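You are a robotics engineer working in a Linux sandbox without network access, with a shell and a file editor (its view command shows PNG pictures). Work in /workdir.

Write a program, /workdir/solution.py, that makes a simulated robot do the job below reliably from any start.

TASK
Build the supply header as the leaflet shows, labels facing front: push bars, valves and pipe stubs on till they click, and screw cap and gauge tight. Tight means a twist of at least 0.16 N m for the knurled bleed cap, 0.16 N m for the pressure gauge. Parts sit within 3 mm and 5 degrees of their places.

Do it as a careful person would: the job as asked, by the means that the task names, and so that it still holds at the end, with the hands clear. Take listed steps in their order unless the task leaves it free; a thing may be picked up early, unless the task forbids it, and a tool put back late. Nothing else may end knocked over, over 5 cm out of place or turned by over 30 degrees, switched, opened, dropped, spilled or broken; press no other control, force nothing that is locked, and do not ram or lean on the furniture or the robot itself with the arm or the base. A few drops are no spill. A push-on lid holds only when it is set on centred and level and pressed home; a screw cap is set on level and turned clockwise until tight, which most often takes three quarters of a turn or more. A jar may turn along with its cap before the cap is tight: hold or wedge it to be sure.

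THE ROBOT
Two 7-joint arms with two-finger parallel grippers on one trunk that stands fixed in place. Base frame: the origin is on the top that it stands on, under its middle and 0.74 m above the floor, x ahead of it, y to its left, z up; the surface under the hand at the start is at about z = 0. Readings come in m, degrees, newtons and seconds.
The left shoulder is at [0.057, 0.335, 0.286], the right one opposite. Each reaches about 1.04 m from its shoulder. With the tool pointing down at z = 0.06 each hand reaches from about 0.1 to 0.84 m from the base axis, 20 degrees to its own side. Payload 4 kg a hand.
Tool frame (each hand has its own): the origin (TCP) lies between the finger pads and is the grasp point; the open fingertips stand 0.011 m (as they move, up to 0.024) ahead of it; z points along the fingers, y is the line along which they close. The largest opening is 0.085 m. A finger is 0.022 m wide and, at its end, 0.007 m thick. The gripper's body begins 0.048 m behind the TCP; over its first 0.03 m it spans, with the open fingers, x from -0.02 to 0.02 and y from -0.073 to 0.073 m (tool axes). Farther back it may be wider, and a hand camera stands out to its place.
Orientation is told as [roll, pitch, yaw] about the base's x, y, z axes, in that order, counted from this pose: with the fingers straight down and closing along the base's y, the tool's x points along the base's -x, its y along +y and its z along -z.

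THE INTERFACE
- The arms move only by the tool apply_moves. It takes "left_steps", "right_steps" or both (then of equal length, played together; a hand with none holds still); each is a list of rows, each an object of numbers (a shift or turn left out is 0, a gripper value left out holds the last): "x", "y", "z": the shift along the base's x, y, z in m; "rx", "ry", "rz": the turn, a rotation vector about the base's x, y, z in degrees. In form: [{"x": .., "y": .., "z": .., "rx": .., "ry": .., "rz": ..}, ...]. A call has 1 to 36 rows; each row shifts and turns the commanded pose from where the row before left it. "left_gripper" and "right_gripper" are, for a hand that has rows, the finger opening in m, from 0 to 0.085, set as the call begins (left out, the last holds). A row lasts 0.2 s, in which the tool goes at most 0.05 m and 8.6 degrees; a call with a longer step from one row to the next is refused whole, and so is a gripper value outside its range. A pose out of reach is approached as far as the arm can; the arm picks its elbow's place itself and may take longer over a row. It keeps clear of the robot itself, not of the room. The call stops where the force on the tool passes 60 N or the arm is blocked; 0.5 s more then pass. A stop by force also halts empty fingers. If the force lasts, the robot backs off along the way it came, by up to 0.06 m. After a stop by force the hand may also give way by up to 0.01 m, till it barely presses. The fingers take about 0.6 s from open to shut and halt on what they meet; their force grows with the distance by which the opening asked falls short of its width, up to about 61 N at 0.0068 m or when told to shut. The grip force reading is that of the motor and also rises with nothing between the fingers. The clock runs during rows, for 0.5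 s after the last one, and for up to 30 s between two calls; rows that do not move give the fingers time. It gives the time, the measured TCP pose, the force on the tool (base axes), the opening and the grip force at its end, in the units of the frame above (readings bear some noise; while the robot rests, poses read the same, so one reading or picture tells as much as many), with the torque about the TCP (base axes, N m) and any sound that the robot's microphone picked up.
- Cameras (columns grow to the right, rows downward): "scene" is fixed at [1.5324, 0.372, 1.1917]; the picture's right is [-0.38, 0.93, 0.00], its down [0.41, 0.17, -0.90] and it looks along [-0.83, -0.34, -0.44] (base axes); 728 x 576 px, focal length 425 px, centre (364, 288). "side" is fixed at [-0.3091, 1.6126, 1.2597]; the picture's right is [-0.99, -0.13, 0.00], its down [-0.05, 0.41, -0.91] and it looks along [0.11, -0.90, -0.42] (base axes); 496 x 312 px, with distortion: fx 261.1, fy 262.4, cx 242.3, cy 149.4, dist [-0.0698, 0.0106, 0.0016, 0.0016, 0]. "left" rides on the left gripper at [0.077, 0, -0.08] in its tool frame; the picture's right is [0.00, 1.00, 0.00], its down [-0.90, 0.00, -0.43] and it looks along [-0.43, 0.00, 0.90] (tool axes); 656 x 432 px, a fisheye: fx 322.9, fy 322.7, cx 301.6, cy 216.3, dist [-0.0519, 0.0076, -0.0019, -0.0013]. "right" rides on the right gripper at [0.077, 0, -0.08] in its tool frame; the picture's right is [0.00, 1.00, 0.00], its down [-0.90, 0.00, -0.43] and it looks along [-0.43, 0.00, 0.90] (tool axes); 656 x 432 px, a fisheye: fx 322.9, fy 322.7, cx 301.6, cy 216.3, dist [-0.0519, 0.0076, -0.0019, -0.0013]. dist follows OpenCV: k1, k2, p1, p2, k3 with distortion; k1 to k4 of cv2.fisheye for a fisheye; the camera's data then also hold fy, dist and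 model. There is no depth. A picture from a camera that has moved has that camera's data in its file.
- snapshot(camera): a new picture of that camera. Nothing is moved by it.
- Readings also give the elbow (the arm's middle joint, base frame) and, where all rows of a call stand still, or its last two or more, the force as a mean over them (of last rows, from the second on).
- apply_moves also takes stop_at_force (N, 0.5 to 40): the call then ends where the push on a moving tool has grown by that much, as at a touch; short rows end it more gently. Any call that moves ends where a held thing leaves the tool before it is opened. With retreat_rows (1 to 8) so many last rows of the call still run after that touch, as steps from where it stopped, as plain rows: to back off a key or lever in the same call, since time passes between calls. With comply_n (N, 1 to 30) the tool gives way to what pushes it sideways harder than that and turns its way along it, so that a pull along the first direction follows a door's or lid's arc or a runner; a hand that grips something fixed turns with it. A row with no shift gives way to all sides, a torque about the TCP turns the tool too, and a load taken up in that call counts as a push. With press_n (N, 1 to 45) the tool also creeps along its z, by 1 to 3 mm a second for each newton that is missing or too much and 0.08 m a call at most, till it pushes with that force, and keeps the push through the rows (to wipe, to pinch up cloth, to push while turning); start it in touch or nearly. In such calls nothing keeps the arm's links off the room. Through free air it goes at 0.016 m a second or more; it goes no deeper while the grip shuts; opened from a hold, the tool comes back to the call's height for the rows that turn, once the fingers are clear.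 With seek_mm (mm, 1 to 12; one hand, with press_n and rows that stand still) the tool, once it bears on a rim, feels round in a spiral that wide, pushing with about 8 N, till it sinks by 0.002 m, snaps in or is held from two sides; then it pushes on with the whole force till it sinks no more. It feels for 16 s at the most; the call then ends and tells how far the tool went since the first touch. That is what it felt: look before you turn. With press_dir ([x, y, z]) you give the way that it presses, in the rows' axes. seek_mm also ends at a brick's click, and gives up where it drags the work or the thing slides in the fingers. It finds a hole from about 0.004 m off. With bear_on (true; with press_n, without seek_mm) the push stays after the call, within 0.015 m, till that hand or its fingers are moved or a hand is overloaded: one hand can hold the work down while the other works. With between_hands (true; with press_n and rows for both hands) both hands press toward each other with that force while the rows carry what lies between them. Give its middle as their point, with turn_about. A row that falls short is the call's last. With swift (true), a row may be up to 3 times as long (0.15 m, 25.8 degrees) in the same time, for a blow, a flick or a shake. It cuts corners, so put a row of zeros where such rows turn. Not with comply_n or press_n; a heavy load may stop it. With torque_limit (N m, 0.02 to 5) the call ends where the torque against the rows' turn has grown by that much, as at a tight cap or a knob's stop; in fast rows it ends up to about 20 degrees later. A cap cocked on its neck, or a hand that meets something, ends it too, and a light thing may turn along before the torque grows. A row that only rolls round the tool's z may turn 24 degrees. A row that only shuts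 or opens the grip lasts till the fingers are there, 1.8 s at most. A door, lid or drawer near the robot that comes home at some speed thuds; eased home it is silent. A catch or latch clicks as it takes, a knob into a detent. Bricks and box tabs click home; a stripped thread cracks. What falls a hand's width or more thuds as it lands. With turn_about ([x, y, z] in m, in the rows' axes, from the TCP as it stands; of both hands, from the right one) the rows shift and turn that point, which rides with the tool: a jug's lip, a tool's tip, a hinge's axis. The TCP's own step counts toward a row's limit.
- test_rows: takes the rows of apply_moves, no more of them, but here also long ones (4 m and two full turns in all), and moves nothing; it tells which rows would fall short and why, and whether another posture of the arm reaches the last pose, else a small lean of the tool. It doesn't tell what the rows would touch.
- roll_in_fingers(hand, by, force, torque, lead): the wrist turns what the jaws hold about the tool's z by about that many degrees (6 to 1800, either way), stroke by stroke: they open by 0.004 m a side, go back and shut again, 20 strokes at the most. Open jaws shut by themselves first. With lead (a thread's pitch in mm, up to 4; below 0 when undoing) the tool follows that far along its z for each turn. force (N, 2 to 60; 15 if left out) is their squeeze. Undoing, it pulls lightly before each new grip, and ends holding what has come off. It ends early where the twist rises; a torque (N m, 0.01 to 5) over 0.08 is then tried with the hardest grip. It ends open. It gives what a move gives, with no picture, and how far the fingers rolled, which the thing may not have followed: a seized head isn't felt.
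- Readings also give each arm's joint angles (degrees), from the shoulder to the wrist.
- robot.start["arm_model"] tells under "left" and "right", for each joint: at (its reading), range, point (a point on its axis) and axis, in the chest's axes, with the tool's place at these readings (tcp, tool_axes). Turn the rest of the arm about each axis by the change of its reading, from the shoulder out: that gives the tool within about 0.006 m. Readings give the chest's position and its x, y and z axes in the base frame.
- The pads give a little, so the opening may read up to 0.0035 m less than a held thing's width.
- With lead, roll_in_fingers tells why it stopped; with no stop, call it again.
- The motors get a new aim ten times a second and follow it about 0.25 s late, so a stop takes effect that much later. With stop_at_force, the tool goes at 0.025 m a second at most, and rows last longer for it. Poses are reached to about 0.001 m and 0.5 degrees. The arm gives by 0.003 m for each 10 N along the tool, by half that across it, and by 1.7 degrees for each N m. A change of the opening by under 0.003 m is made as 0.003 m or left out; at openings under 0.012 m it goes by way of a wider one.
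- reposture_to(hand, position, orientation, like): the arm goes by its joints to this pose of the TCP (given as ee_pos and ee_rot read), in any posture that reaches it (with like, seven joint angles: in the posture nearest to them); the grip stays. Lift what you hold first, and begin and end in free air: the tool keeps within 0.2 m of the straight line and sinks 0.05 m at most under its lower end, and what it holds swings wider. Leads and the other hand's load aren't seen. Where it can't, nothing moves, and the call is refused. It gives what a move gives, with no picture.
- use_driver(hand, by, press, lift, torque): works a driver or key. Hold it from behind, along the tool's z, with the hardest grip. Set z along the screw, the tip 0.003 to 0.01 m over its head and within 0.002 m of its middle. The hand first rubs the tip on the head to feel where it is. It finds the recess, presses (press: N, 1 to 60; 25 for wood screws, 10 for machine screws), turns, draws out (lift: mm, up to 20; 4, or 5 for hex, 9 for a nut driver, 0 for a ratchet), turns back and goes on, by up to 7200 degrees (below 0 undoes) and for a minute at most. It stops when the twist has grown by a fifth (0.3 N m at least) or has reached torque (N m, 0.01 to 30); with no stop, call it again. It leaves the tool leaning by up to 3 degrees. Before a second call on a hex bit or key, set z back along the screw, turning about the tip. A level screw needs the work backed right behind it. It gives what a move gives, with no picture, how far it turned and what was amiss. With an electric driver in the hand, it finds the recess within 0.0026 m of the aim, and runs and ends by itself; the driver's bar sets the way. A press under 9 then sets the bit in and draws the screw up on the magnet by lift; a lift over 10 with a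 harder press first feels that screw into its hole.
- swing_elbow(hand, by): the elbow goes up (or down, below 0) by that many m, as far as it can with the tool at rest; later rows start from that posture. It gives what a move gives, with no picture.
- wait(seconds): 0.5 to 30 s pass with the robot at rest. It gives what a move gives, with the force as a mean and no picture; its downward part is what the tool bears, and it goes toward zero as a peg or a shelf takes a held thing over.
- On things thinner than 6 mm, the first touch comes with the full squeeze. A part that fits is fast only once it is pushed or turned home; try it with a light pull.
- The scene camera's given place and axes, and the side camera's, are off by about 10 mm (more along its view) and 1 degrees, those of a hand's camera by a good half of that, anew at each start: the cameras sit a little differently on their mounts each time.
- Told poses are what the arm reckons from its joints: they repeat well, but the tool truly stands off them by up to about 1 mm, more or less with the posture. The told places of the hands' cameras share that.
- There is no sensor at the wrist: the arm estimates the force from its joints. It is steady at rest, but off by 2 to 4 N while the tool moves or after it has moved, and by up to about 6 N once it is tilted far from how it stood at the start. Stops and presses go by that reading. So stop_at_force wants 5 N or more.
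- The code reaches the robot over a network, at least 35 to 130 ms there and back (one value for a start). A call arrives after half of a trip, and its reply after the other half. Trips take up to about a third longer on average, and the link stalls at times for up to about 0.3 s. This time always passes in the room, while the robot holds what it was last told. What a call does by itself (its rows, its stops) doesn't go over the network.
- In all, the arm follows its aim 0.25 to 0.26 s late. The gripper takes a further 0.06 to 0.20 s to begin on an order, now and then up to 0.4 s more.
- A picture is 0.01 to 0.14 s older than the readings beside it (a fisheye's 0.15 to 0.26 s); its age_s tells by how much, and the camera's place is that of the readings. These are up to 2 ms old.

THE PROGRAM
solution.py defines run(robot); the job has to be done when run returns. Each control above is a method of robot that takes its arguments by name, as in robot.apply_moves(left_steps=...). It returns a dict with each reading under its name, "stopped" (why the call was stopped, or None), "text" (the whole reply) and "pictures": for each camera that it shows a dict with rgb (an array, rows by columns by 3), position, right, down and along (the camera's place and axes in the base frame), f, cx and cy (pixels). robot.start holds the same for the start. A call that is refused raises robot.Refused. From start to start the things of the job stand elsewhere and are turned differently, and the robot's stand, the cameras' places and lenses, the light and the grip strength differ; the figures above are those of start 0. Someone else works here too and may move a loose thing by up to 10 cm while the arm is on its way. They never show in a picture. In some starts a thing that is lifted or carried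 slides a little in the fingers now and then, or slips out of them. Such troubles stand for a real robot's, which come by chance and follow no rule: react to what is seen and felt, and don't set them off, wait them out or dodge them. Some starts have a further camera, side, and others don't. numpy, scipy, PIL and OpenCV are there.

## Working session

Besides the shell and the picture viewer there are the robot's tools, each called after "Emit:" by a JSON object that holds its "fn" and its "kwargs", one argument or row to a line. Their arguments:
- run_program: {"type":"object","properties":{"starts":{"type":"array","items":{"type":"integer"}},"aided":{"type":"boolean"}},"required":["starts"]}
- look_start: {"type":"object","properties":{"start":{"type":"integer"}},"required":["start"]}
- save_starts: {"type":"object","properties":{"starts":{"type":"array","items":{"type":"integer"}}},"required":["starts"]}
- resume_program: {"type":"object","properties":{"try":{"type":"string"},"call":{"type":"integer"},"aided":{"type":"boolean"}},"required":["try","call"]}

Start 0 reads:
time: 0.0
left_ee_pos: [0.4076, 0.6319, 0.2917]
left_ee_rot: [0.0, 0.0, -0.1]
left_wrist_force: [0.0, 0.0, 0.0]
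left_torque: [0.0, 0.0, 0.0]
left_grip_width: 0.0852
left_grasp_force: 0.1
left_joint angles: [-30.2, 21.8, 16.2, 82.7, -6.1, 76.4, -133.2]
left_elbow: [0.194, 0.414, 0.6759]
right_ee_pos: [0.4522, 0.0827, 0.2943]
right_ee_rot: [0.0, 0.0, 0.0]
right_wrist_force: [0.0, 0.0, 0.0]
right_torque: [0.0, 0.0, 0.0]
right_grip_width: 0.0852
right_grasp_force: 0.0
right_joint angles: [48.3, 37.3, 4.3, 55.7, -2.6, 87.1, 135.3]
right_elbow: [0.2341, -0.1429, 0.6199]
chest position: [0.0001, 0.0001, 0.2857]
chest axes: [[1.0, -0.0002, 0.0], [0.0002, 1.0, 0.0], [0.0, 0.0, 1.0]]
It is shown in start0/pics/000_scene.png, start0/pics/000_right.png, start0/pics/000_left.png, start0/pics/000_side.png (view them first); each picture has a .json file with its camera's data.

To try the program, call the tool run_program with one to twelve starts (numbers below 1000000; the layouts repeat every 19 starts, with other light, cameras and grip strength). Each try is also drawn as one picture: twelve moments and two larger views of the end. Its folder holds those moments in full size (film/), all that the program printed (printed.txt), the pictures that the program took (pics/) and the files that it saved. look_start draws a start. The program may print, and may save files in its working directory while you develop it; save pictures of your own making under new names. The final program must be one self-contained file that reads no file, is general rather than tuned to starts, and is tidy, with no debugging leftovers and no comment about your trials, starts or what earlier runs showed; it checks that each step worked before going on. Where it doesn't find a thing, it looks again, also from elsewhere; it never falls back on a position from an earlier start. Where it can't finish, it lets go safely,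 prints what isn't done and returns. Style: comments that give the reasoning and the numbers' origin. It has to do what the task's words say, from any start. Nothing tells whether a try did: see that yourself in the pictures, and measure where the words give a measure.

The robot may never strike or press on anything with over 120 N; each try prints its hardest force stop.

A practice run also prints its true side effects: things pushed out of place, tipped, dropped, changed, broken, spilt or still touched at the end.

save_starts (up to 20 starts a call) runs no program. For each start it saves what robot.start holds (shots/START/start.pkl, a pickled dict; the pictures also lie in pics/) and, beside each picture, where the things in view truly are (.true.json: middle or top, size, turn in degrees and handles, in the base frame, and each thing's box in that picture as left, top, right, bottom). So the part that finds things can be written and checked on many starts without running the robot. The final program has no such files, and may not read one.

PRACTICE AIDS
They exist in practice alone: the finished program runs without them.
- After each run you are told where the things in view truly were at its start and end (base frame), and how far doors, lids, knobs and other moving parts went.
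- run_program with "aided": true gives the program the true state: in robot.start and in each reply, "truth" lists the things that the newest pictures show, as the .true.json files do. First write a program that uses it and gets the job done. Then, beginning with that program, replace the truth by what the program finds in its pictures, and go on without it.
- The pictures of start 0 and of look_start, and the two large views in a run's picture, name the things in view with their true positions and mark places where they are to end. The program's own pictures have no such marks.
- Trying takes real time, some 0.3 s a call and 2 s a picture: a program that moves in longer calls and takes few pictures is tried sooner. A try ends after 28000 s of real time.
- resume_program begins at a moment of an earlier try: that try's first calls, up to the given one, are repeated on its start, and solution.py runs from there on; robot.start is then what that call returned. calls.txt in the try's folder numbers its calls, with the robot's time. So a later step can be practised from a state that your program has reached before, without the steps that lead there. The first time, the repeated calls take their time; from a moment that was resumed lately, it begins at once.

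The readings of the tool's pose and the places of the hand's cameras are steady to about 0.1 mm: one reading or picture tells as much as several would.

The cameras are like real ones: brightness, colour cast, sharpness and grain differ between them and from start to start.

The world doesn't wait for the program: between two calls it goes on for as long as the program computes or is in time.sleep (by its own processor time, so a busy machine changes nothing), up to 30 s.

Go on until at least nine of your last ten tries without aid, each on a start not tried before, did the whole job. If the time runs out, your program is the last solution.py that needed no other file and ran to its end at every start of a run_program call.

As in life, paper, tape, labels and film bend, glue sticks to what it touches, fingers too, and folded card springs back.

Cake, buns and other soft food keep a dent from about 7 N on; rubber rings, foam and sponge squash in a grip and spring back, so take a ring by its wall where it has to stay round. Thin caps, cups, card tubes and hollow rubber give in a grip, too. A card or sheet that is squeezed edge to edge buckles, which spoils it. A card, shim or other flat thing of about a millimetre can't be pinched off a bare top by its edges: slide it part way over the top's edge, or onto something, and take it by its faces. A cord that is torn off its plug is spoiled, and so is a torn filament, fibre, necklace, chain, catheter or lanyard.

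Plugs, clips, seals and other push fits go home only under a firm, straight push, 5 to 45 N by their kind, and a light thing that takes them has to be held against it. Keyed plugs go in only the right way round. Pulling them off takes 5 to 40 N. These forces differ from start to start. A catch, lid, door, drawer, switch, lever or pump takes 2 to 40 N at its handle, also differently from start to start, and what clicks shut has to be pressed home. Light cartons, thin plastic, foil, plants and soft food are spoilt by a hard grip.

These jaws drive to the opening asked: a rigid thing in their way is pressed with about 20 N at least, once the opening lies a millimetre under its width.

```bash
cd /workdir; ls -laR . | head -60; nproc; free -g; python3 --version
```

```text
.:
total 16
drwxr-xr-x  4 agent agent 4096 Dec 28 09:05 .
drwxr-xr-x 22 root  root  4096 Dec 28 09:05 ..
drwxr-xr-x  2 agent agent 4096 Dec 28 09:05 pics
drwxr-xr-x  3 agent agent 4096 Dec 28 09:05 start0

./pics:
total 8
drwxr-xr-x 2 agent agent 4096 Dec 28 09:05 .
drwxr-xr-x 4 agent agent 4096 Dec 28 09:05 ..

./start0:
total 12
drwxr-xr-x 3 agent agent 4096 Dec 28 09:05 .
drwxr-xr-x 4 agent agent 4096 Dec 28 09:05 ..
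drwxr-xr-x 2 agent agent 4096 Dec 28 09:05 pics

./start0/pics:
total 1760
drwxr-xr-x 2 agent agent   4096 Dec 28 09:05 .
drwxr-xr-x 3 agent agent   4096 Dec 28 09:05 ..
-rw-r--r-- 1 agent agent    274 Jan  1  1970 000_left.json
-rw-r--r-- 1 agent agent 378981 Jan  1  1970 000_left.png
-rw-r--r-- 1 agent agent    275 Jan  1  1970 000_right.json
-rw-r--r-- 1 agent agent 445286 Jan  1  1970 000_right.png
-rw-r--r-- 1 agent agent    197 Jan  1  1970 000_scene.json
-rw-r--r-- 1 agent agent 691865 Jan  1  1970 000_scene.png
-rw-r--r-- 1 agent agent    278 Jan  1  1970 000_side.json
-rw-r--r-- 1 agent agent 256338 Jan  1  1970 000_side.png
2
               total        used        free      shared  buff/cache   available
Mem:               3           0           3           0           0           3
Swap:              0           0           0
Python 3.13.15
```

View /workdir/start0/pics/000_scene.png

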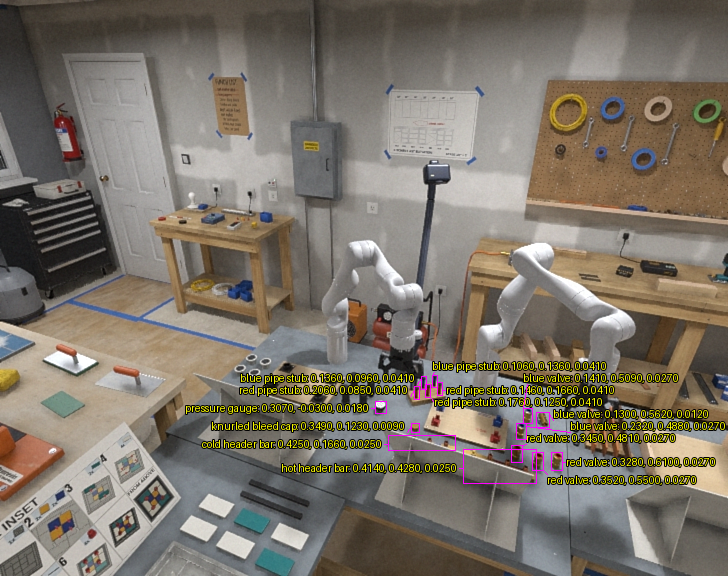

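View /workdir/start0/pics/000_right.png

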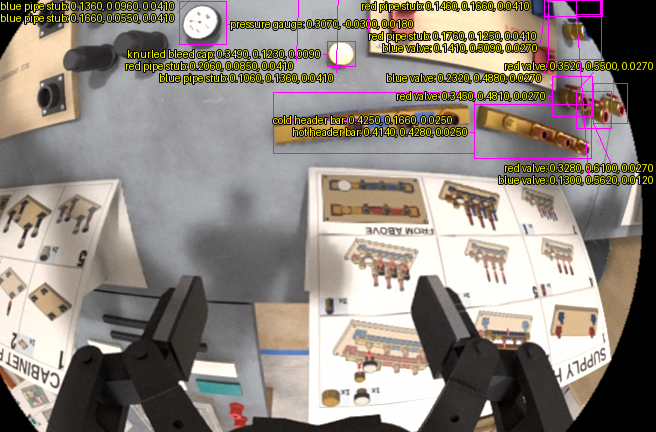

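View /workdir/start0/pics/000_left.png

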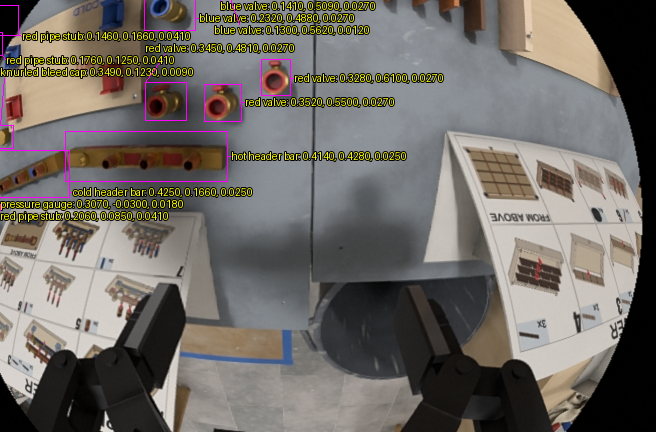

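View /workdir/start0/pics/000_side.png

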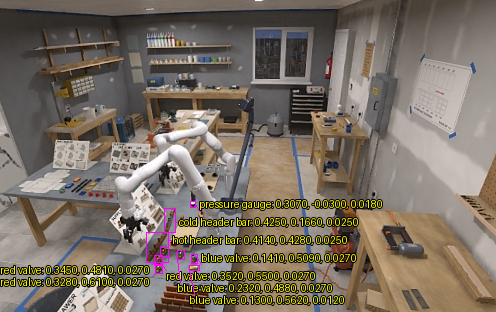

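Emit:
{"fn": "save_starts", "kwargs": {
  "starts": [0,1,2,3,4,5,6,7,8,9,10,11,12,13,14,15,16,17,18]
}}

```text
shots/0: start.pkl, pics/000_scene.true.json, pics/000_right.true.json, pics/000_left.true.json, pics/000_side.true.json
shots/1: start.pkl, pics/000_scene.true.json, pics/000_right.true.json, pics/000_left.true.json, pics/000_side.true.json
shots/2: start.pkl, pics/000_scene.true.json, pics/000_right.true.json, pics/000_left.true.json, pics/000_side.true.json
shots/3: start.pkl, pics/000_scene.true.json, pics/000_right.true.json, pics/000_left.true.json, pics/000_side.true.json
shots/4: start.pkl, pics/000_scene.true.json, pics/000_right.true.json, pics/000_left.true.json, pics/000_side.true.json
shots/5: start.pkl, pics/000_scene.true.json, pics/000_right.true.json, pics/000_left.true.json, pics/000_side.true.json
shots/6: start.pkl, pics/000_scene.true.json, pics/000_right.true.json, pics/000_left.true.json, pics/000_side.true.json
shots/7: start.pkl, pics/000_scene.true.json, pics/000_right.true.json, pics/000_left.true.json, pics/000_side.true.json
shots/8: start.pkl, pics/000_scene.true.json, pics/000_right.true.json, pics/000_left.true.json, pics/000_side.true.json
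shots/9: start.pkl, pics/000_scene.true.json, pics/000_right.true.json, pics/000_left.true.json, pics/000_side.true.json
shots/10: start.pkl, pics/000_scene.true.json, pics/000_right.true.json, pics/000_left.true.json
shots/11: start.pkl, pics/000_scene.true.json, pics/000_right.true.json, pics/000_left.true.json
shots/12: start.pkl, pics/000_scene.true.json, pics/000_right.true.json, pics/000_left.true.json, pics/000_side.true.json
shots/13: start.pkl, pics/000_scene.true.json, pics/000_right.true.json, pics/000_left.true.json, pics/000_side.true.json
shots/14: start.pkl, pics/000_scene.true.json, pics/000_right.true.json, pics/000_left.true.json, pics/000_side.true.json
shots/15: start.pkl, pics/000_scene.true.json, pics/000_right.true.json, pics/000_left.true.json, pics/000_side.true.json
shots/16: start.pkl, pics/000_scene.true.json, pics/000_right.true.json, pics/000_left.true.json, pics/000_side.true.json
shots/17: start.pkl, pics/000_scene.true.json, pics/000_right.true.json, pics/000_left.true.json, pics/000_side.true.json
shots/18: start.pkl, pics/000_scene.true.json, pics/000_right.true.json, pics/000_left.true.json, pics/000_side.true.json
```

```bash
cd /workdir; cat start0/pics/*.json; pip list 2>/dev/null
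```

```text
{"position": [0.3314, 0.6324, 0.3711], "right": [0.0024, 1.0, -0.0022], "down": [0.9031, -0.0012, 0.4295], "along": [0.4295, -0.003, -0.9031], "f": 322.9, "cx": 301.6, "cy": 216.3, "fy": 322.7, "dist": [-0.0519, 0.0076, -0.0019, -0.0013], "model": "fisheye", "age_s": 0.183}{"position": [0.3757, 0.0825, 0.3734], "right": [0.0012, 1.0, -0.0011], "down": [0.9031, -0.0006, 0.4294], "along": [0.4294, -0.0015, -0.9031], "f": 322.9, "cx": 301.6, "cy": 216.3, "fy": 322.7, "dist": [-0.0519, 0.0076, -0.0019, -0.0013], "model": "fisheye", "age_s": 0.232}{"position": [1.5324, 0.372, 1.1917], "right": [-0.3771, 0.9262, 0.0], "down": [0.4073, 0.1658, -0.8981], "along": [-0.8318, -0.3387, -0.4398], "f": 424.8, "cx": 364.0, "cy": 288.0, "age_s": 0.026}{"position": [-0.3091, 1.6126, 1.2597], "right": [-0.9921, -0.1254, 0.0], "down": [-0.0524, 0.4145, -0.9086], "along": [0.1139, -0.9014, -0.4178], "f": 261.1, "cx": 242.3, "cy": 149.4, "fy": 262.4, "dist": [-0.0698, 0.0106, 0.0016, 0.0016, 0], "model": "radial", "age_s": 0.017}
```

```bash
cd /workdir; cat > lst.py <<'E'
import json,glob,pickle
for s in range(19):
    seen={}
    for f in glob.glob(f'shots/{s}/pics/*.true.json'):
        for t in json.load(open(f))['things']:
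            seen[(t['name'],tuple(t['centre']))]=t
    st=pickle.load(open(f'shots/{s}/start.pkl','rb'))
    print('==',s,st['left_ee_pos'],st['right_ee_pos'],st['left_ee_rot'],st['right_ee_rot'],st['chest position'],st['arm_model']['left']['point'][0],st['arm_model']['right']['point'][0], {c:p['rgb'].shape[:2] for c,p in st['pictures'].items()}, st['pictures']['left']['f'],st['pictures']['left'].get('model'))
    for k,t in sorted(seen.items()):
        print('   ',t['name'],t['centre'],t['size'],t['yaw'],t['tilt'],t['foot_top_z'], [x for x in t if x not in('name','centre','size','yaw','tilt','foot_top_z','box')])
E
python3 lst.py | head -190
```

```text
== 0 [0.4076, 0.6319, 0.2917] [0.4522, 0.0827, 0.2943] [0.0, 0.0, -0.1] [0.0, 0.0, 0.0] [0.0001, 0.0001, 0.2857] [0.06, 0.33, -0.1283] [0.06, -0.33, -0.1283] {'scene': (576, 728), 'right': (432, 656), 'left': (432, 656), 'side': (312, 496)} 322.9 fisheye
    blue pipe stub [0.106, 0.136, 0.041] [0.017, 0.017, 0.071] -53.0 0 [0.005, 0.076] []
    blue pipe stub [0.136, 0.096, 0.041] [0.017, 0.017, 0.071] -53.0 0 [0.005, 0.076] []
    blue pipe stub [0.166, 0.055, 0.041] [0.017, 0.017, 0.071] -53.0 0 [0.005, 0.076] []
    blue valve [0.13, 0.562, 0.012] [0.027, 0.036, 0.054] -79.0 91 [-0.008, 0.031] []
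    blue valve [0.141, 0.509, 0.027] [0.027, 0.036, 0.054] -106.0 0 [0.0, 0.054] []
    blue valve [0.232, 0.488, 0.027] [0.027, 0.036, 0.054] -83.0 0 [0.0, 0.054] []
    cold header bar [0.425, 0.166, 0.025] [0.236, 0.026, 0.05] -81.0 0 [0.0, 0.05] []
    hot header bar [0.414, 0.428, 0.025] [0.236, 0.026, 0.05] -94.0 0 [0.0, 0.05] []
    knurled bleed cap [0.349, 0.123, 0.009] [0.028, 0.028, 0.018] -80.0 0 [0.0, 0.018] []
    pressure gauge [0.307, -0.03, 0.018] [0.042, 0.042, 0.035] 30.0 0 [0.0, 0.035] []
    red pipe stub [0.146, 0.166, 0.041] [0.017, 0.017, 0.071] -53.0 0 [0.005, 0.076] []
    red pipe stub [0.176, 0.125, 0.041] [0.017, 0.017, 0.071] -53.0 0 [0.005, 0.076] []
    red pipe stub [0.206, 0.085, 0.041] [0.017, 0.017, 0.071] -53.0 0 [0.005, 0.076] []
    red valve [0.328, 0.61, 0.027] [0.027, 0.036, 0.054] -88.0 0 [0.0, 0.054] []
    red valve [0.345, 0.481, 0.027] [0.027, 0.036, 0.054] -78.0 0 [0.0, 0.054] []
    red valve [0.352, 0.55, 0.027] [0.027, 0.036, 0.054] -85.0 0 [0.0, 0.054] []
== 1 [0.2089, 0.7812, 0.2745] [0.3697, 0.0703, 0.3464] [0.0, 0.0, 0.0] [0.0, 0.0, -0.1] [-0.0002, 0.0001, 0.2857] [0.06, 0.33, -0.1283] [0.06, -0.33, -0.1283] {'scene': (576, 728), 'right': (432, 656), 'left': (432, 656), 'side': (312, 496)} 322.9 fisheye
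    blue pipe stub [0.107, 0.136, 0.041] [0.017, 0.017, 0.071] -115.0 0 [0.005, 0.076] []
    blue pipe stub [0.128, 0.181, 0.041] [0.017, 0.017, 0.071] -115.0 0 [0.005, 0.076] []
    blue pipe stub [0.15, 0.226, 0.041] [0.017, 0.017, 0.071] -115.0 0 [0.005, 0.076] []
    blue valve [0.117, 0.586, 0.027] [0.027, 0.036, 0.054] -124.0 0 [0.0, 0.054] []
    blue valve [0.14, 0.496, 0.027] [0.027, 0.036, 0.054] -64.0 0 [0.0, 0.054] []
    blue valve [0.228, 0.599, 0.027] [0.027, 0.036, 0.054] -77.0 0 [0.0, 0.054] []
    cold header bar [0.427, 0.226, 0.025] [0.236, 0.026, 0.05] -95.0 0 [0.0, 0.05] []
    hot header bar [0.394, 0.566, 0.025] [0.236, 0.026, 0.05] -91.0 0 [0.0, 0.05] []
    knurled bleed cap [0.296, 0.188, 0.009] [0.028, 0.028, 0.018] -113.0 0 [0.0, 0.018] []
    pressure gauge [0.274, 0.118, 0.018] [0.042, 0.042, 0.035] -94.0 0 [0.0, 0.035] []
    red pipe stub [0.152, 0.114, 0.041] [0.017, 0.017, 0.071] -115.0 0 [0.005, 0.076] []
    red pipe stub [0.173, 0.159, 0.041] [0.017, 0.017, 0.071] -115.0 0 [0.005, 0.076] []
    red pipe stub [0.195, 0.204, 0.041] [0.017, 0.017, 0.071] -115.0 0 [0.005, 0.076] []
    red valve [0.174, 0.608, 0.027] [0.027, 0.036, 0.054] -95.0 0 [0.0, 0.054] []
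    red valve [0.319, 0.665, 0.027] [0.027, 0.036, 0.054] -111.0 0 [0.0, 0.054] []
    red valve [0.323, 0.616, 0.027] [0.027, 0.036, 0.054] -96.0 0 [0.0, 0.054] []
== 2 [0.3682, 0.5475, 0.3282] [0.3715, 0.0606, 0.2984] [0.0, -0.1, 0.0] [0.0, 0.0, 0.0] [0.0001, -0.0, 0.2858] [0.06, 0.33, -0.1283] [0.06, -0.33, -0.1283] {'scene': (576, 728), 'right': (432, 656), 'left': (432, 656), 'side': (312, 496)} 322.9 fisheye
    blue pipe stub [0.156, 0.12, 0.041] [0.017, 0.017, 0.071] -100.0 0 [0.005, 0.076] []
    blue pipe stub [0.164, 0.17, 0.041] [0.017, 0.017, 0.071] -100.0 0 [0.005, 0.076] []
    blue pipe stub [0.173, 0.219, 0.041] [0.017, 0.017, 0.071] -100.0 0 [0.005, 0.076] []
    blue valve [0.116, 0.578, 0.027] [0.027, 0.036, 0.054] -112.0 0 [0.0, 0.054] []
    blue valve [0.122, 0.681, 0.027] [0.027, 0.036, 0.054] -79.0 0 [0.0, 0.054] []
    blue valve [0.241, 0.627, 0.027] [0.027, 0.036, 0.054] -69.0 0 [0.0, 0.054] []
    cold header bar [0.412, 0.26, 0.025] [0.236, 0.026, 0.05] -97.0 0 [0.0, 0.05] []
    hot header bar [0.419, 0.54, 0.013] [0.236, 0.026, 0.05] 89.0 90 [0.0, 0.026] []
    knurled bleed cap [0.316, 0.12, 0.009] [0.028, 0.028, 0.018] -94.0 0 [0.0, 0.018] []
    pressure gauge [0.407, 0.092, 0.018] [0.042, 0.042, 0.035] -142.0 0 [0.0, 0.035] []
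    red pipe stub [0.205, 0.112, 0.041] [0.017, 0.017, 0.071] -100.0 0 [0.005, 0.076] []
    red pipe stub [0.213, 0.161, 0.041] [0.017, 0.017, 0.071] -100.0 0 [0.005, 0.076] []
    red pipe stub [0.222, 0.21, 0.041] [0.017, 0.017, 0.071] -100.0 0 [0.005, 0.076] []
    red valve [0.313, 0.637, 0.027] [0.027, 0.036, 0.054] -75.0 0 [0.0, 0.054] []
    red valve [0.353, 0.585, 0.027] [0.027, 0.036, 0.054] -89.0 0 [0.0, 0.054] []
    red valve [0.391, 0.694, 0.027] [0.027, 0.036, 0.054] -78.0 0 [0.0, 0.054] []
== 3 [0.3446, 0.4787, 0.352] [0.3763, 0.0139, 0.3369] [0.0, 0.0, 0.0] [0.1, -0.1, -0.3] [0.0002, -0.0, 0.2859] [0.06, 0.33, -0.1283] [0.06, -0.33, -0.1283] {'scene': (576, 728), 'right': (432, 656), 'left': (432, 656), 'side': (312, 496)} 322.9 fisheye
    blue pipe stub [0.136, -0.01, 0.041] [0.017, 0.017, 0.071] -116.0 0 [0.005, 0.076] []
    blue pipe stub [0.158, 0.035, 0.041] [0.017, 0.017, 0.071] -116.0 0 [0.005, 0.076] []
    blue pipe stub [0.18, 0.08, 0.041] [0.017, 0.017, 0.071] -116.0 0 [0.005, 0.076] []
    blue valve [0.122, 0.479, 0.027] [0.027, 0.036, 0.054] -84.0 0 [0.0, 0.054] []
    blue valve [0.166, 0.61, 0.027] [0.027, 0.036, 0.054] -102.0 0 [0.0, 0.054] []
    blue valve [0.213, 0.532, 0.012] [0.027, 0.036, 0.054] -167.0 91 [-0.008, 0.031] []
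    cold header bar [0.442, 0.152, 0.025] [0.236, 0.026, 0.05] -82.0 0 [0.0, 0.05] []
    hot header bar [0.437, 0.448, 0.025] [0.236, 0.026, 0.05] -100.0 0 [0.0, 0.05] []
    knurled bleed cap [0.338, 0.087, 0.009] [0.028, 0.028, 0.018] -29.0 0 [0.0, 0.018] []
    pressure gauge [0.327, -0.028, 0.018] [0.042, 0.042, 0.035] -85.0 0 [0.0, 0.035] []
    red pipe stub [0.181, -0.031, 0.041] [0.017, 0.017, 0.071] -116.0 0 [0.005, 0.076] []
    red pipe stub [0.203, 0.014, 0.041] [0.017, 0.017, 0.071] -116.0 0 [0.005, 0.076] []
    red pipe stub [0.225, 0.059, 0.041] [0.017, 0.017, 0.071] -116.0 0 [0.005, 0.076] []
    red valve [0.305, 0.614, 0.027] [0.027, 0.036, 0.054] -94.0 0 [0.0, 0.054] []
    red valve [0.321, 0.564, 0.027] [0.027, 0.036, 0.054] -94.0 0 [0.0, 0.054] []
    red valve [0.332, 0.506, 0.027] [0.027, 0.036, 0.054] -63.0 0 [0.0, 0.054] []
== 4 [0.445, 0.606, 0.2625] [0.3716, 0.0527, 0.2904] [0.0, 0.1, 0.0] [-0.1, 0.0, 0.0] [-0.0, 0.0, 0.2859] [0.06, 0.33, -0.1283] [0.06, -0.33, -0.1283] {'scene': (576, 728), 'right': (432, 656), 'left': (432, 656), 'side': (312, 496)} 322.9 fisheye
    blue pipe stub [0.086, 0.171, 0.041] [0.017, 0.017, 0.071] -80.0 0 [0.005, 0.076] []
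    blue pipe stub [0.094, 0.122, 0.041] [0.017, 0.017, 0.071] -80.0 0 [0.005, 0.076] []
    blue pipe stub [0.103, 0.073, 0.041] [0.017, 0.017, 0.071] -80.0 0 [0.005, 0.076] []
    blue valve [0.176, 0.616, 0.027] [0.027, 0.036, 0.054] -94.0 0 [0.0, 0.054] []
    blue valve [0.182, 0.535, 0.027] [0.027, 0.036, 0.054] -96.0 0 [0.0, 0.054] []
    blue valve [0.239, 0.49, 0.027] [0.027, 0.036, 0.054] -95.0 0 [0.0, 0.054] []
    cold header bar [0.429, 0.164, 0.025] [0.236, 0.026, 0.05] -101.0 0 [0.0, 0.05] []
    hot header bar [0.42, 0.465, 0.025] [0.236, 0.026, 0.05] -103.0 0 [0.0, 0.05] []
    knurled bleed cap [0.288, 0.12, 0.009] [0.028, 0.028, 0.018] -102.0 0 [0.0, 0.018] []
    pressure gauge [0.319, -0.006, 0.018] [0.042, 0.042, 0.035] -127.0 0 [0.0, 0.035] []
    red pipe stub [0.135, 0.18, 0.041] [0.017, 0.017, 0.071] -80.0 0 [0.005, 0.076] []
    red pipe stub [0.143, 0.131, 0.041] [0.017, 0.017, 0.071] -80.0 0 [0.005, 0.076] []
    red pipe stub [0.152, 0.081, 0.041] [0.017, 0.017, 0.071] -80.0 0 [0.005, 0.076] []
    red valve [0.293, 0.601, 0.027] [0.027, 0.036, 0.054] -82.0 0 [0.0, 0.054] []
    red valve [0.295, 0.529, 0.027] [0.027, 0.036, 0.054] -102.0 0 [0.0, 0.054] []
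    red valve [0.346, 0.477, 0.027] [0.027, 0.036, 0.054] -104.0 0 [0.0, 0.054] []
== 5 [0.3683, 0.5073, 0.334] [0.4513, 0.0888, 0.2602] [0.0, 0.0, 0.0] [0.0, 0.0, 0.0] [0.0, 0.0001, 0.2858] [0.06, 0.33, -0.1283] [0.06, -0.33, -0.1283] {'scene': (576, 728), 'right': (432, 656), 'left': (432, 656), 'side': (312, 496)} 322.9 fisheye
    blue pipe stub [0.193, 0.201, 0.041] [0.017, 0.017, 0.071] -84.0 0 [0.005, 0.076] []
    blue pipe stub [0.199, 0.151, 0.041] [0.017, 0.017, 0.071] -84.0 0 [0.005, 0.076] []
    blue pipe stub [0.204, 0.101, 0.041] [0.017, 0.017, 0.071] -84.0 0 [0.005, 0.076] []
    blue valve [0.126, 0.51, 0.027] [0.027, 0.036, 0.054] -99.0 0 [0.0, 0.054] []
    blue valve [0.143, 0.663, 0.027] [0.027, 0.036, 0.054] -77.0 0 [0.0, 0.054] []
    blue valve [0.214, 0.604, 0.027] [0.027, 0.036, 0.054] -71.0 0 [0.0, 0.054] []
    cold header bar [0.413, 0.216, 0.025] [0.236, 0.026, 0.05] -89.0 0 [0.0, 0.05] []
    hot header bar [0.395, 0.535, 0.025] [0.236, 0.026, 0.05] -78.0 0 [0.0, 0.05] []
    knurled bleed cap [0.331, 0.191, 0.009] [0.028, 0.028, 0.018] -96.0 0 [0.0, 0.018] []
    pressure gauge [0.337, 0.117, 0.018] [0.042, 0.042, 0.035] -113.0 0 [0.0, 0.035] []
    red pipe stub [0.243, 0.206, 0.041] [0.017, 0.017, 0.071] -84.0 0 [0.005, 0.076] []
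    red pipe stub [0.248, 0.156, 0.041] [0.017, 0.017, 0.071] -84.0 0 [0.005, 0.076] []
    red pipe stub [0.253, 0.106, 0.041] [0.017, 0.017, 0.071] -84.0 0 [0.005, 0.076] []
    red valve [0.304, 0.669, 0.027] [0.027, 0.036, 0.054] -84.0 0 [0.0, 0.054] []
    red valve [0.319, 0.611, 0.027] [0.027, 0.036, 0.054] -92.0 0 [0.0, 0.054] []
    red valve [0.371, 0.697, 0.027] [0.027, 0.036, 0.054] -114.0 0 [0.0, 0.054] []
== 6 [0.4824, 0.4888, 0.3062] [0.376, 0.0153, 0.2823] [0.0, 0.0, 0.0] [-0.1, 0.0, -0.1] [-0.0, 0.0001, 0.2858] [0.06, 0.33, -0.1283] [0.06, -0.33, -0.1283] {'scene': (576, 728), 'right': (432, 656), 'left': (432, 656), 'side': (312, 496)} 322.9 fisheye
    blue pipe stub [0.085, -0.173, 0.041] [0.017, 0.017, 0.071] -109.0 0 [0.005, 0.076] []
    blue pipe stub [0.101, -0.126, 0.041] [0.017, 0.017, 0.071] -109.0 0 [0.005, 0.076] []
    blue pipe stub [0.118, -0.079, 0.041] [0.017, 0.017, 0.071] -109.0 0 [0.005, 0.076] []
    blue valve [0.177, 0.382, 0.027] [0.027, 0.036, 0.054] -89.0 0 [0.0, 0.054] []
    blue valve [0.213, 0.299, 0.027] [0.027, 0.036, 0.054] -98.0 0 [0.0, 0.054] []
    blue valve [0.231, 0.415, 0.027] [0.027, 0.036, 0.054] -90.0 0 [0.0, 0.054] []
    cold header bar [0.449, -0.065, 0.025] [0.236, 0.026, 0.05] -91.0 0 [0.0, 0.05] []
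    hot header bar [0.416, 0.269, 0.013] [0.236, 0.026, 0.05] -76.0 90 [0.0, 0.026] []
    knurled bleed cap [0.26, -0.1, 0.009] [0.028, 0.028, 0.018] -116.0 0 [0.0, 0.018] []
    pressure gauge [0.245, -0.194, 0.018] [0.042, 0.042, 0.035] -118.0 0 [0.0, 0.035] []
    red pipe stub [0.132, -0.19, 0.041] [0.017, 0.017, 0.071] -109.0 0 [0.005, 0.076] []
    red pipe stub [0.148, -0.143, 0.041] [0.017, 0.017, 0.071] -109.0 0 [0.005, 0.076] []
    red pipe stub [0.165, -0.095, 0.041] [0.017, 0.017, 0.071] -109.0 0 [0.005, 0.076] []
    red valve [0.285, 0.413, 0.027] [0.027, 0.036, 0.054] -101.0 0 [0.0, 0.054] []
    red valve [0.316, 0.308, 0.027] [0.027, 0.036, 0.054] -90.0 0 [0.0, 0.054] []
    red valve [0.321, 0.352, 0.027] [0.027, 0.036, 0.054] -92.0 0 [0.0, 0.054] []
== 7 [0.4679, 0.622, 0.2961] [0.3758, 0.0151, 0.3269] [0.0, 0.0, 0.0] [-0.1, 0.1, 0.0] [-0.0, 0.0001, 0.2857] [0.06, 0.33, -0.1283] [0.06, -0.33, -0.1283] {'scene': (576, 728), 'right': (432, 656), 'left': (432, 656), 'side': (312, 496)} 322.9 fisheye
    blue pipe stub [0.193, 0.101, 0.041] [0.017, 0.017, 0.071] -89.0 0 [0.005, 0.076] []
    blue pipe stub [0.194, 0.051, 0.041] [0.017, 0.017, 0.071] -89.0 0 [0.005, 0.076] []
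    blue pipe stub [0.195, 0.001, 0.041] [0.017, 0.017, 0.071] -89.0 0 [0.005, 0.076] []
    blue valve [0.127, 0.467, 0.012] [0.027, 0.036, 0.054] 19.0 91 [-0.008, 0.031] []
    blue valve [0.13, 0.589, 0.012] [0.027, 0.036, 0.054] -168.0 91 [-0.008, 0.031] []
    blue valve [0.244, 0.534, 0.027] [0.027, 0.036, 0.054] -98.0 0 [0.0, 0.054] []
    cold header bar [0.44, 0.134, 0.025] [0.236, 0.026, 0.05] -101.0 0 [0.0, 0.05] []
    hot header bar [0.408, 0.437, 0.025] [0.236, 0.026, 0.05] -84.0 0 [0.0, 0.05] []
    knurled bleed cap [0.302, 0.123, 0.009] [0.028, 0.028, 0.018] -90.0 0 [0.0, 0.018] []
    pressure gauge [0.352, 0.016, 0.018] [0.042, 0.042, 0.035] 130.0 0 [0.0, 0.035] []
    red pipe stub [0.243, 0.102, 0.041] [0.017, 0.017, 0.071] -89.0 0 [0.005, 0.076] []
    red pipe stub [0.244, 0.052, 0.041] [0.017, 0.017, 0.071] -89.0 0 [0.005, 0.076] []
    red pipe stub [0.245, 0.002, 0.041] [0.017, 0.017, 0.071] -89.0 0 [0.005, 0.076] []
    red valve [0.304, 0.554, 0.027] [0.027, 0.036, 0.054] -96.0 0 [0.0, 0.054] []
    red valve [0.325, 0.501, 0.027] [0.027, 0.036, 0.054] -103.0 0 [0.0, 0.054] []
    red valve [0.39, 0.589, 0.027] [0.027, 0.036, 0.054] -95.0 0 [0.0, 0.054] []
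== 8 [0.4927, 0.3874, 0.3122] [0.4496, -0.095, 0.2642] [0.1, 0.1, -0.2] [0.0, 0.0, 0.0] [-0.0001, 0.0001, 0.2857] [0.06, 0.33, -0.1283] [0.06, -0.33, -0.1283] {'scene': (576, 728), 'right': (432, 656), 'left': (432, 656), 'side': (312, 496)} 322.9 fisheye
    blue pipe stub [0.113, -0.108, 0.041] [0.017, 0.017, 0.071] -89.0 0 [0.005, 0.076] []
    blue pipe stub [0.114, -0.158, 0.041] [0.017, 0.017, 0.071] -89.0 0 [0.005, 0.076] []
    blue pipe stub [0.115, -0.208, 0.041] [0.017, 0.017, 0.071] -89.0 0 [0.005, 0.076] []
    blue valve [0.13, 0.261, 0.027] [0.027, 0.036, 0.054] -87.0 0 [0.0, 0.054] []
    blue valve [0.246, 0.354, 0.027] [0.027, 0.036, 0.054] -105.0 0 [0.0, 0.054] []
    blue valve [0.249, 0.408, 0.027] [0.027, 0.036, 0.054] -92.0 0 [0.0, 0.054] []
    cold header bar [0.444, -0.048, 0.025] [0.236, 0.026, 0.05] -85.0 0 [0.0, 0.05] []
    hot header bar [0.435, 0.235, 0.025] [0.236, 0.026, 0.05] -79.0 0 [0.0, 0.05] []
    knurled bleed cap [0.371, -0.146, 0.009] [0.028, 0.028, 0.018] -88.0 0 [0.0, 0.018] []
    pressure gauge [0.295, -0.226, 0.018] [0.042, 0.042, 0.035] -61.0 0 [0.0, 0.035] []
    red pipe stub [0.163, -0.108, 0.041] [0.017, 0.017, 0.071] -89.0 0 [0.005, 0.076] []
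    red pipe stub [0.164, -0.158, 0.041] [0.017, 0.017, 0.071] -89.0 0 [0.005, 0.076] []
    red pipe stub [0.165, -0.208, 0.041] [0.017, 0.017, 0.071] -89.0 0 [0.005, 0.076] []
    red valve [0.316, 0.308, 0.027] [0.027, 0.036, 0.054] -99.0 0 [0.0, 0.054] []
    red valve [0.335, 0.36, 0.027] [0.027, 0.036, 0.054] -97.0 0 [0.0, 0.054] []
    red valve [0.359, 0.423, 0.012] [0.027, 0.036, 0.054] -71.0 91 [-0.008, 0.031] []
== 9 [0.1685, 0.6631, 0.3452] [0.4518, 0.082, 0.2638] [0.3, -0.1, 0.0] [0.0, 0.0, -0.1] [-0.0, 0.0001, 0.2858] [0.06, 0.33, -0.1283] [0.06, -0.33, -0.1283] {'scene': (576, 728), 'right': (432, 656), 'left': (432, 656), 'side': (312, 496)} 322.9 fisheye
    blue pipe stub [0.196, 0.09, 0.041] [0.017, 0.017, 0.071] -94.0 0 [0.005, 0.076] []
    blue pipe stub [0.2, 0.14, 0.041] [0.017, 0.017, 0.071] -94.0 0 [0.005, 0.076] []
    blue pipe stub [0.203, 0.19, 0.041] [0.017, 0.017, 0.071] -94.0 0 [0.005, 0.076] []
    blue valve [0.116, 0.627, 0.027] [0.027, 0.036, 0.054] -123.0 0 [0.0, 0.054] []
    blue valve [0.128, 0.502, 0.012] [0.027, 0.036, 0.054] 32.0 91 [-0.008, 0.031] []
    blue valve [0.19, 0.63, 0.027] [0.027, 0.036, 0.054] -88.0 0 [0.0, 0.054] []
    cold header bar [0.417, 0.2, 0.025] [0.236, 0.026, 0.05] -90.0 0 [0.0, 0.05] []
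    hot header bar [0.404, 0.52, 0.025] [0.236, 0.026, 0.05] -66.0 0 [0.0, 0.05] []
    knurled bleed cap [0.338, 0.198, 0.009] [0.028, 0.028, 0.018] -102.0 0 [0.0, 0.018] []
    pressure gauge [0.361, 0.103, 0.018] [0.042, 0.042, 0.035] -89.0 0 [0.0, 0.035] []
    red pipe stub [0.246, 0.086, 0.041] [0.017, 0.017, 0.071] -94.0 0 [0.005, 0.076] []
    red pipe stub [0.25, 0.136, 0.041] [0.017, 0.017, 0.071] -94.0 0 [0.005, 0.076] []
    red pipe stub [0.253, 0.186, 0.041] [0.017, 0.017, 0.071] -94.0 0 [0.005, 0.076] []
    red valve [0.297, 0.702, 0.027] [0.027, 0.036, 0.054] -69.0 0 [0.0, 0.054] []
    red valve [0.301, 0.584, 0.027] [0.027, 0.036, 0.054] -96.0 0 [0.0, 0.054] []
    red valve [0.393, 0.665, 0.027] [0.027, 0.036, 0.054] -88.0 0 [0.0, 0.054] []
== 10 [0.4752, 0.2641, 0.332] [0.4536, -0.0756, 0.3565] [0.0, 0.0, 0.0] [0.1, 0.0, 0.0] [-0.0001, 0.0, 0.2859] [0.06, 0.33, -0.1283] [0.06, -0.33, -0.1283] {'scene': (576, 728), 'right': (432, 656), 'left': (432, 656)} 322.9 fisheye
    blue pipe stub [0.215, -0.122, 0.041] [0.017, 0.017, 0.071] -74.0 0 [0.005, 0.076] []
    blue pipe stub [0.23, -0.17, 0.041] [0.017, 0.017, 0.071] -74.0 0 [0.005, 0.076] []
    blue pipe stub [0.244, -0.218, 0.041] [0.017, 0.017, 0.071] -74.0 0 [0.005, 0.076] []
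    blue valve [0.125, 0.241, 0.027] [0.027, 0.036, 0.054] -89.0 0 [0.0, 0.054] []
    blue valve [0.161, 0.307, 0.027] [0.027, 0.036, 0.054] -96.0 0 [0.0, 0.054] []
    blue valve [0.203, 0.394, 0.027] [0.027, 0.036, 0.054] -58.0 0 [0.0, 0.054] []
    cold header bar [0.425, -0.046, 0.013] [0.236, 0.026, 0.05] 100.0 90 [0.0, 0.026] []
    hot header bar [0.459, 0.236, 0.025] [0.236, 0.026, 0.05] -90.0 0 [0.0, 0.05] []
    knurled bleed cap [0.35, -0.12, 0.009] [0.028, 0.028, 0.018] -90.0 0 [0.0, 0.018] []
    pressure gauge [0.42, -0.241, 0.018] [0.042, 0.042, 0.035] -78.0 0 [0.0, 0.035] []
    red pipe stub [0.263, -0.108, 0.041] [0.017, 0.017, 0.071] -74.0 0 [0.005, 0.076] []
    red pipe stub [0.278, -0.156, 0.041] [0.017, 0.017, 0.071] -74.0 0 [0.005, 0.076] []
    red pipe stub [0.292, -0.204, 0.041] [0.017, 0.017, 0.071] -74.0 0 [0.005, 0.076] []
    red valve [0.318, 0.302, 0.027] [0.027, 0.036, 0.054] -114.0 0 [0.0, 0.054] []
    red valve [0.341, 0.383, 0.027] [0.027, 0.036, 0.054] -111.0 0 [0.0, 0.054] []
    red valve [0.398, 0.345, 0.027] [0.027, 0.036, 0.054] -91.0 0 [0.0, 0.054] []
== 11 [0.4789, 0.3271, 0.3604] [0.3741, -0.0426, 0.2936] [0.0, -0.1, -0.1] [-0.1, -0.2, 0.0] [-0.0001, 0.0, 0.2858] [0.06, 0.33, -0.1283] [0.06, -0.33, -0.1283] {'scene': (576, 728), 'right': (432, 656), 'left': (432, 656)} 322.9 fisheye
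    blue pipe stub [0.11, -0.141, 0.041] [0.017, 0.017, 0.071] -58.0 0 [0.005, 0.076] []
    blue pipe stub [0.137, -0.183, 0.041] [0.017, 0.017, 0.071] -58.0 0 [0.005, 0.076] []
```

```bash
cd /workdir; cat > lst.py <<'E'
import json,glob,pickle
for s in range(19):
    seen={}
    for f in glob.glob(f'shots/{s}/pics/*.true.json'):
        for t in json.load(open(f))['things']:
            seen[(t['name'],tuple(t['centre']))]=t
    st=pickle.load(open(f'shots/{s}/start.pkl','rb'))
    o=[]
    for k,t in sorted(seen.items()):
        if t['tilt']>5: o.append(f"{t['name']} {t['centre'][:2]} y{t['yaw']} t{t['tilt']}")
    g=[t for t in seen.values() if 'gauge' in t['name']][0]
    h=[t for t in seen.values() if 'hot' in t['name']][0]
    c=[t for t in seen.values() if 'cold' in t['name']][0]
    print(s,len(seen),'hot',h['centre'][:2],h['yaw'],'cold',c['centre'][:2],c['yaw'],'|',o, [ (round(st['pictures'][c]['f']),st['pictures'][c]['rgb'].shape[:2],st['pictures'][c].get('model')) for c in ('right',)])
E
python3 lst.py
python3 -c "
from PIL import Image
im=Image.open('shots/0/pics/000_right.png'); im.resize((1312,864),Image.LANCZOS).rotate(180).save('/tmp/a.png')"
```

```text
0 16 hot [0.414, 0.428] -94.0 cold [0.425, 0.166] -81.0 | ['blue valve [0.13, 0.562] y-79.0 t91'] [(323, (432, 656), 'fisheye')]
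1 16 hot [0.394, 0.566] -91.0 cold [0.427, 0.226] -95.0 | [] [(323, (432, 656), 'fisheye')]
2 16 hot [0.419, 0.54] 89.0 cold [0.412, 0.26] -97.0 | ['hot header bar [0.419, 0.54] y89.0 t90'] [(323, (432, 656), 'fisheye')]
3 16 hot [0.437, 0.448] -100.0 cold [0.442, 0.152] -82.0 | ['blue valve [0.213, 0.532] y-167.0 t91'] [(323, (432, 656), 'fisheye')]
4 16 hot [0.42, 0.465] -103.0 cold [0.429, 0.164] -101.0 | [] [(323, (432, 656), 'fisheye')]
5 16 hot [0.395, 0.535] -78.0 cold [0.413, 0.216] -89.0 | [] [(323, (432, 656), 'fisheye')]
6 16 hot [0.416, 0.269] -76.0 cold [0.449, -0.065] -91.0 | ['hot header bar [0.416, 0.269] y-76.0 t90'] [(323, (432, 656), 'fisheye')]
7 16 hot [0.408, 0.437] -84.0 cold [0.44, 0.134] -101.0 | ['blue valve [0.127, 0.467] y19.0 t91', 'blue valve [0.13, 0.589] y-168.0 t91'] [(323, (432, 656), 'fisheye')]
8 16 hot [0.435, 0.235] -79.0 cold [0.444, -0.048] -85.0 | ['red valve [0.359, 0.423] y-71.0 t91'] [(323, (432, 656), 'fisheye')]
9 16 hot [0.404, 0.52] -66.0 cold [0.417, 0.2] -90.0 | ['blue valve [0.128, 0.502] y32.0 t91'] [(323, (432, 656), 'fisheye')]
10 16 hot [0.459, 0.236] -90.0 cold [0.425, -0.046] 100.0 | ['cold header bar [0.425, -0.046] y100.0 t90'] [(323, (432, 656), 'fisheye')]
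11 16 hot [0.4, 0.266] -95.0 cold [0.414, -0.062] -97.0 | ['hot header bar [0.4, 0.266] y-95.0 t90'] [(323, (432, 656), 'fisheye')]
12 16 hot [0.417, 0.409] -108.0 cold [0.428, 0.111] -87.0 | ['blue valve [0.112, 0.464] y6.0 t91', 'red valve [0.313, 0.472] y-151.0 t91'] [(323, (432, 656), 'fisheye')]
13 16 hot [0.417, 0.493] -84.0 cold [0.458, 0.173] -87.0 | ['blue valve [0.21, 0.563] y-35.0 t91'] [(323, (432, 656), 'fisheye')]
14 16 hot [0.417, 0.537] -86.0 cold [0.425, 0.272] -84.0 | ['red valve [0.288, 0.572] y-144.0 t91'] [(323, (432, 656), 'fisheye')]
15 16 hot [0.416, 0.161] -74.0 cold [0.427, -0.131] -97.0 | ['red valve [0.309, 0.219] y-121.0 t91'] [(323, (432, 656), 'fisheye')]
16 16 hot [0.396, 0.346] -70.0 cold [0.405, 0.066] -86.0 | ['red valve [0.342, 0.517] y-85.0 t91'] [(323, (432, 656), 'fisheye')]
17 16 hot [0.44, 0.442] -90.0 cold [0.4, 0.19] -88.0 | ['blue valve [0.152, 0.626] y53.0 t91', 'red valve [0.375, 0.509] y-9.0 t91'] [(323, (432, 656), 'fisheye')]
18 16 hot [0.403, 0.598] -74.0 cold [0.424, 0.347] -111.0 | [] [(323, (432, 656), 'fisheye')]
```

View /tmp/a.png

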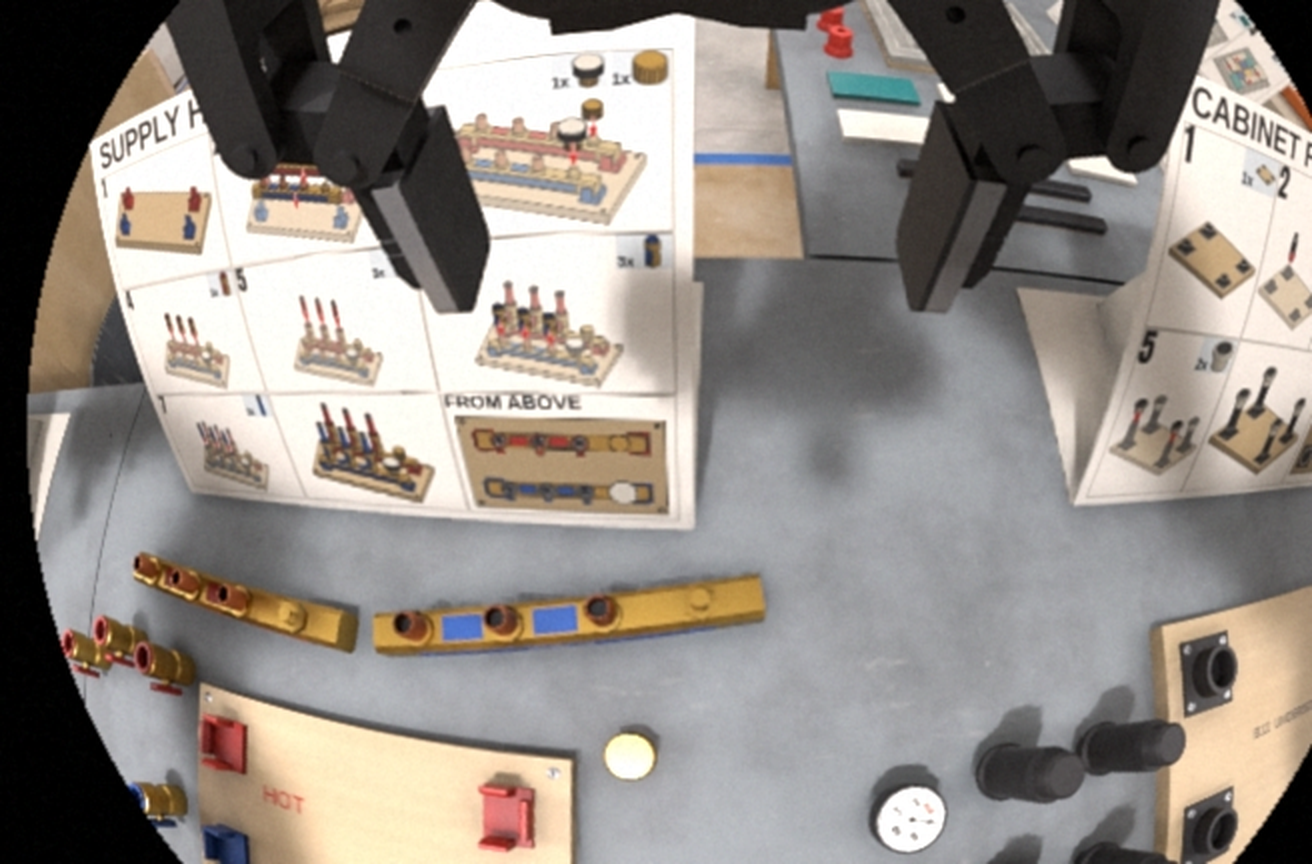

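```bash
mkdir -p /workdir/dev; cd /workdir; cat > dev/base.py <<'E'
import numpy as np, cv2, pickle, json
from scipy.spatial.transform import Rotation as Rot
R0=np.diag([-1.,1,-1])
def rpy(r,p,y): return Rot.from_euler('xyz',[r,p,y],degrees=True).as_matrix()@R0
class Arm:
    def __init__(s,robot,name):
        s.robot=robot; s.name=name; s.update(robot.start)
    def update(s,r):
        s.r=r
        s.p=np.array(r[s.name+'_ee_pos']); s.R=rpy(*r[s.name+'_ee_rot'])
    def rows(s,p,R,step=0.045,ang=8):
        d=np.asarray(p,float)-s.p; w=Rot.from_matrix(R@s.R.T).as_rotvec(degrees=True)
        n=int(max(1,np.ceil(np.linalg.norm(d)/step),np.ceil(np.linalg.norm(w)/ang)))
        return [dict(x=d[0]/n,y=d[1]/n,z=d[2]/n,rx=w[0]/n,ry=w[1]/n,rz=w[2]/n) for i in range(n)]
    def move(s,p=None,R=None,grip=None,step=0.045,**kw):
        p=s.p if p is None else p; R=s.R if R is None else R
        rows=s.rows(p,R,step)
        if grip is not None: kw[s.name+'_gripper']=grip
        while rows:
            r=s.robot.apply_moves(**{s.name+'_steps':rows[:36]},**kw); rows=rows[36:]
            s.update(r)
            if r['stopped']: print('STOP',r['stopped']); break
        return r
    def snap(s):
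        r=s.robot.snapshot(camera=s.name)
        return r
E
cat dev/base.py > solution.py; cat >> solution.py <<'E'
def run(robot):
    L=Arm(robot,'left'); R=Arm(robot,'right')
    print(robot.start.get('truth'))
    print([a for a in dir(robot) if not a.startswith('_')])
    r=R.move([0.40,0.0,0.30],rpy(0,0,0)); print(r['text'], list(r['pictures']), list(r))
    for y in (0.40,0.30,0.20):
        r=L.move([0.42,y,0.22],rpy(0,-55,0)); print(r['text'], list(r['pictures']))
        r=L.snap(); print(r['text'], list(r))
    for y in (0.20,0.30,0.40):
        r=L.move([0.47,y,0.13],rpy(0,-55,0)); print(r['text'])
        L.snap()
    L.move([0.42,0.4,0.25],rpy(0,0,0))
    L.move([0.28,0.32,0.25],rpy(0,0,0)); L.snap()
    L.move([0.28,0.32,0.15],rpy(0,0,0)); L.snap()
E
```

```text
(no output)
```

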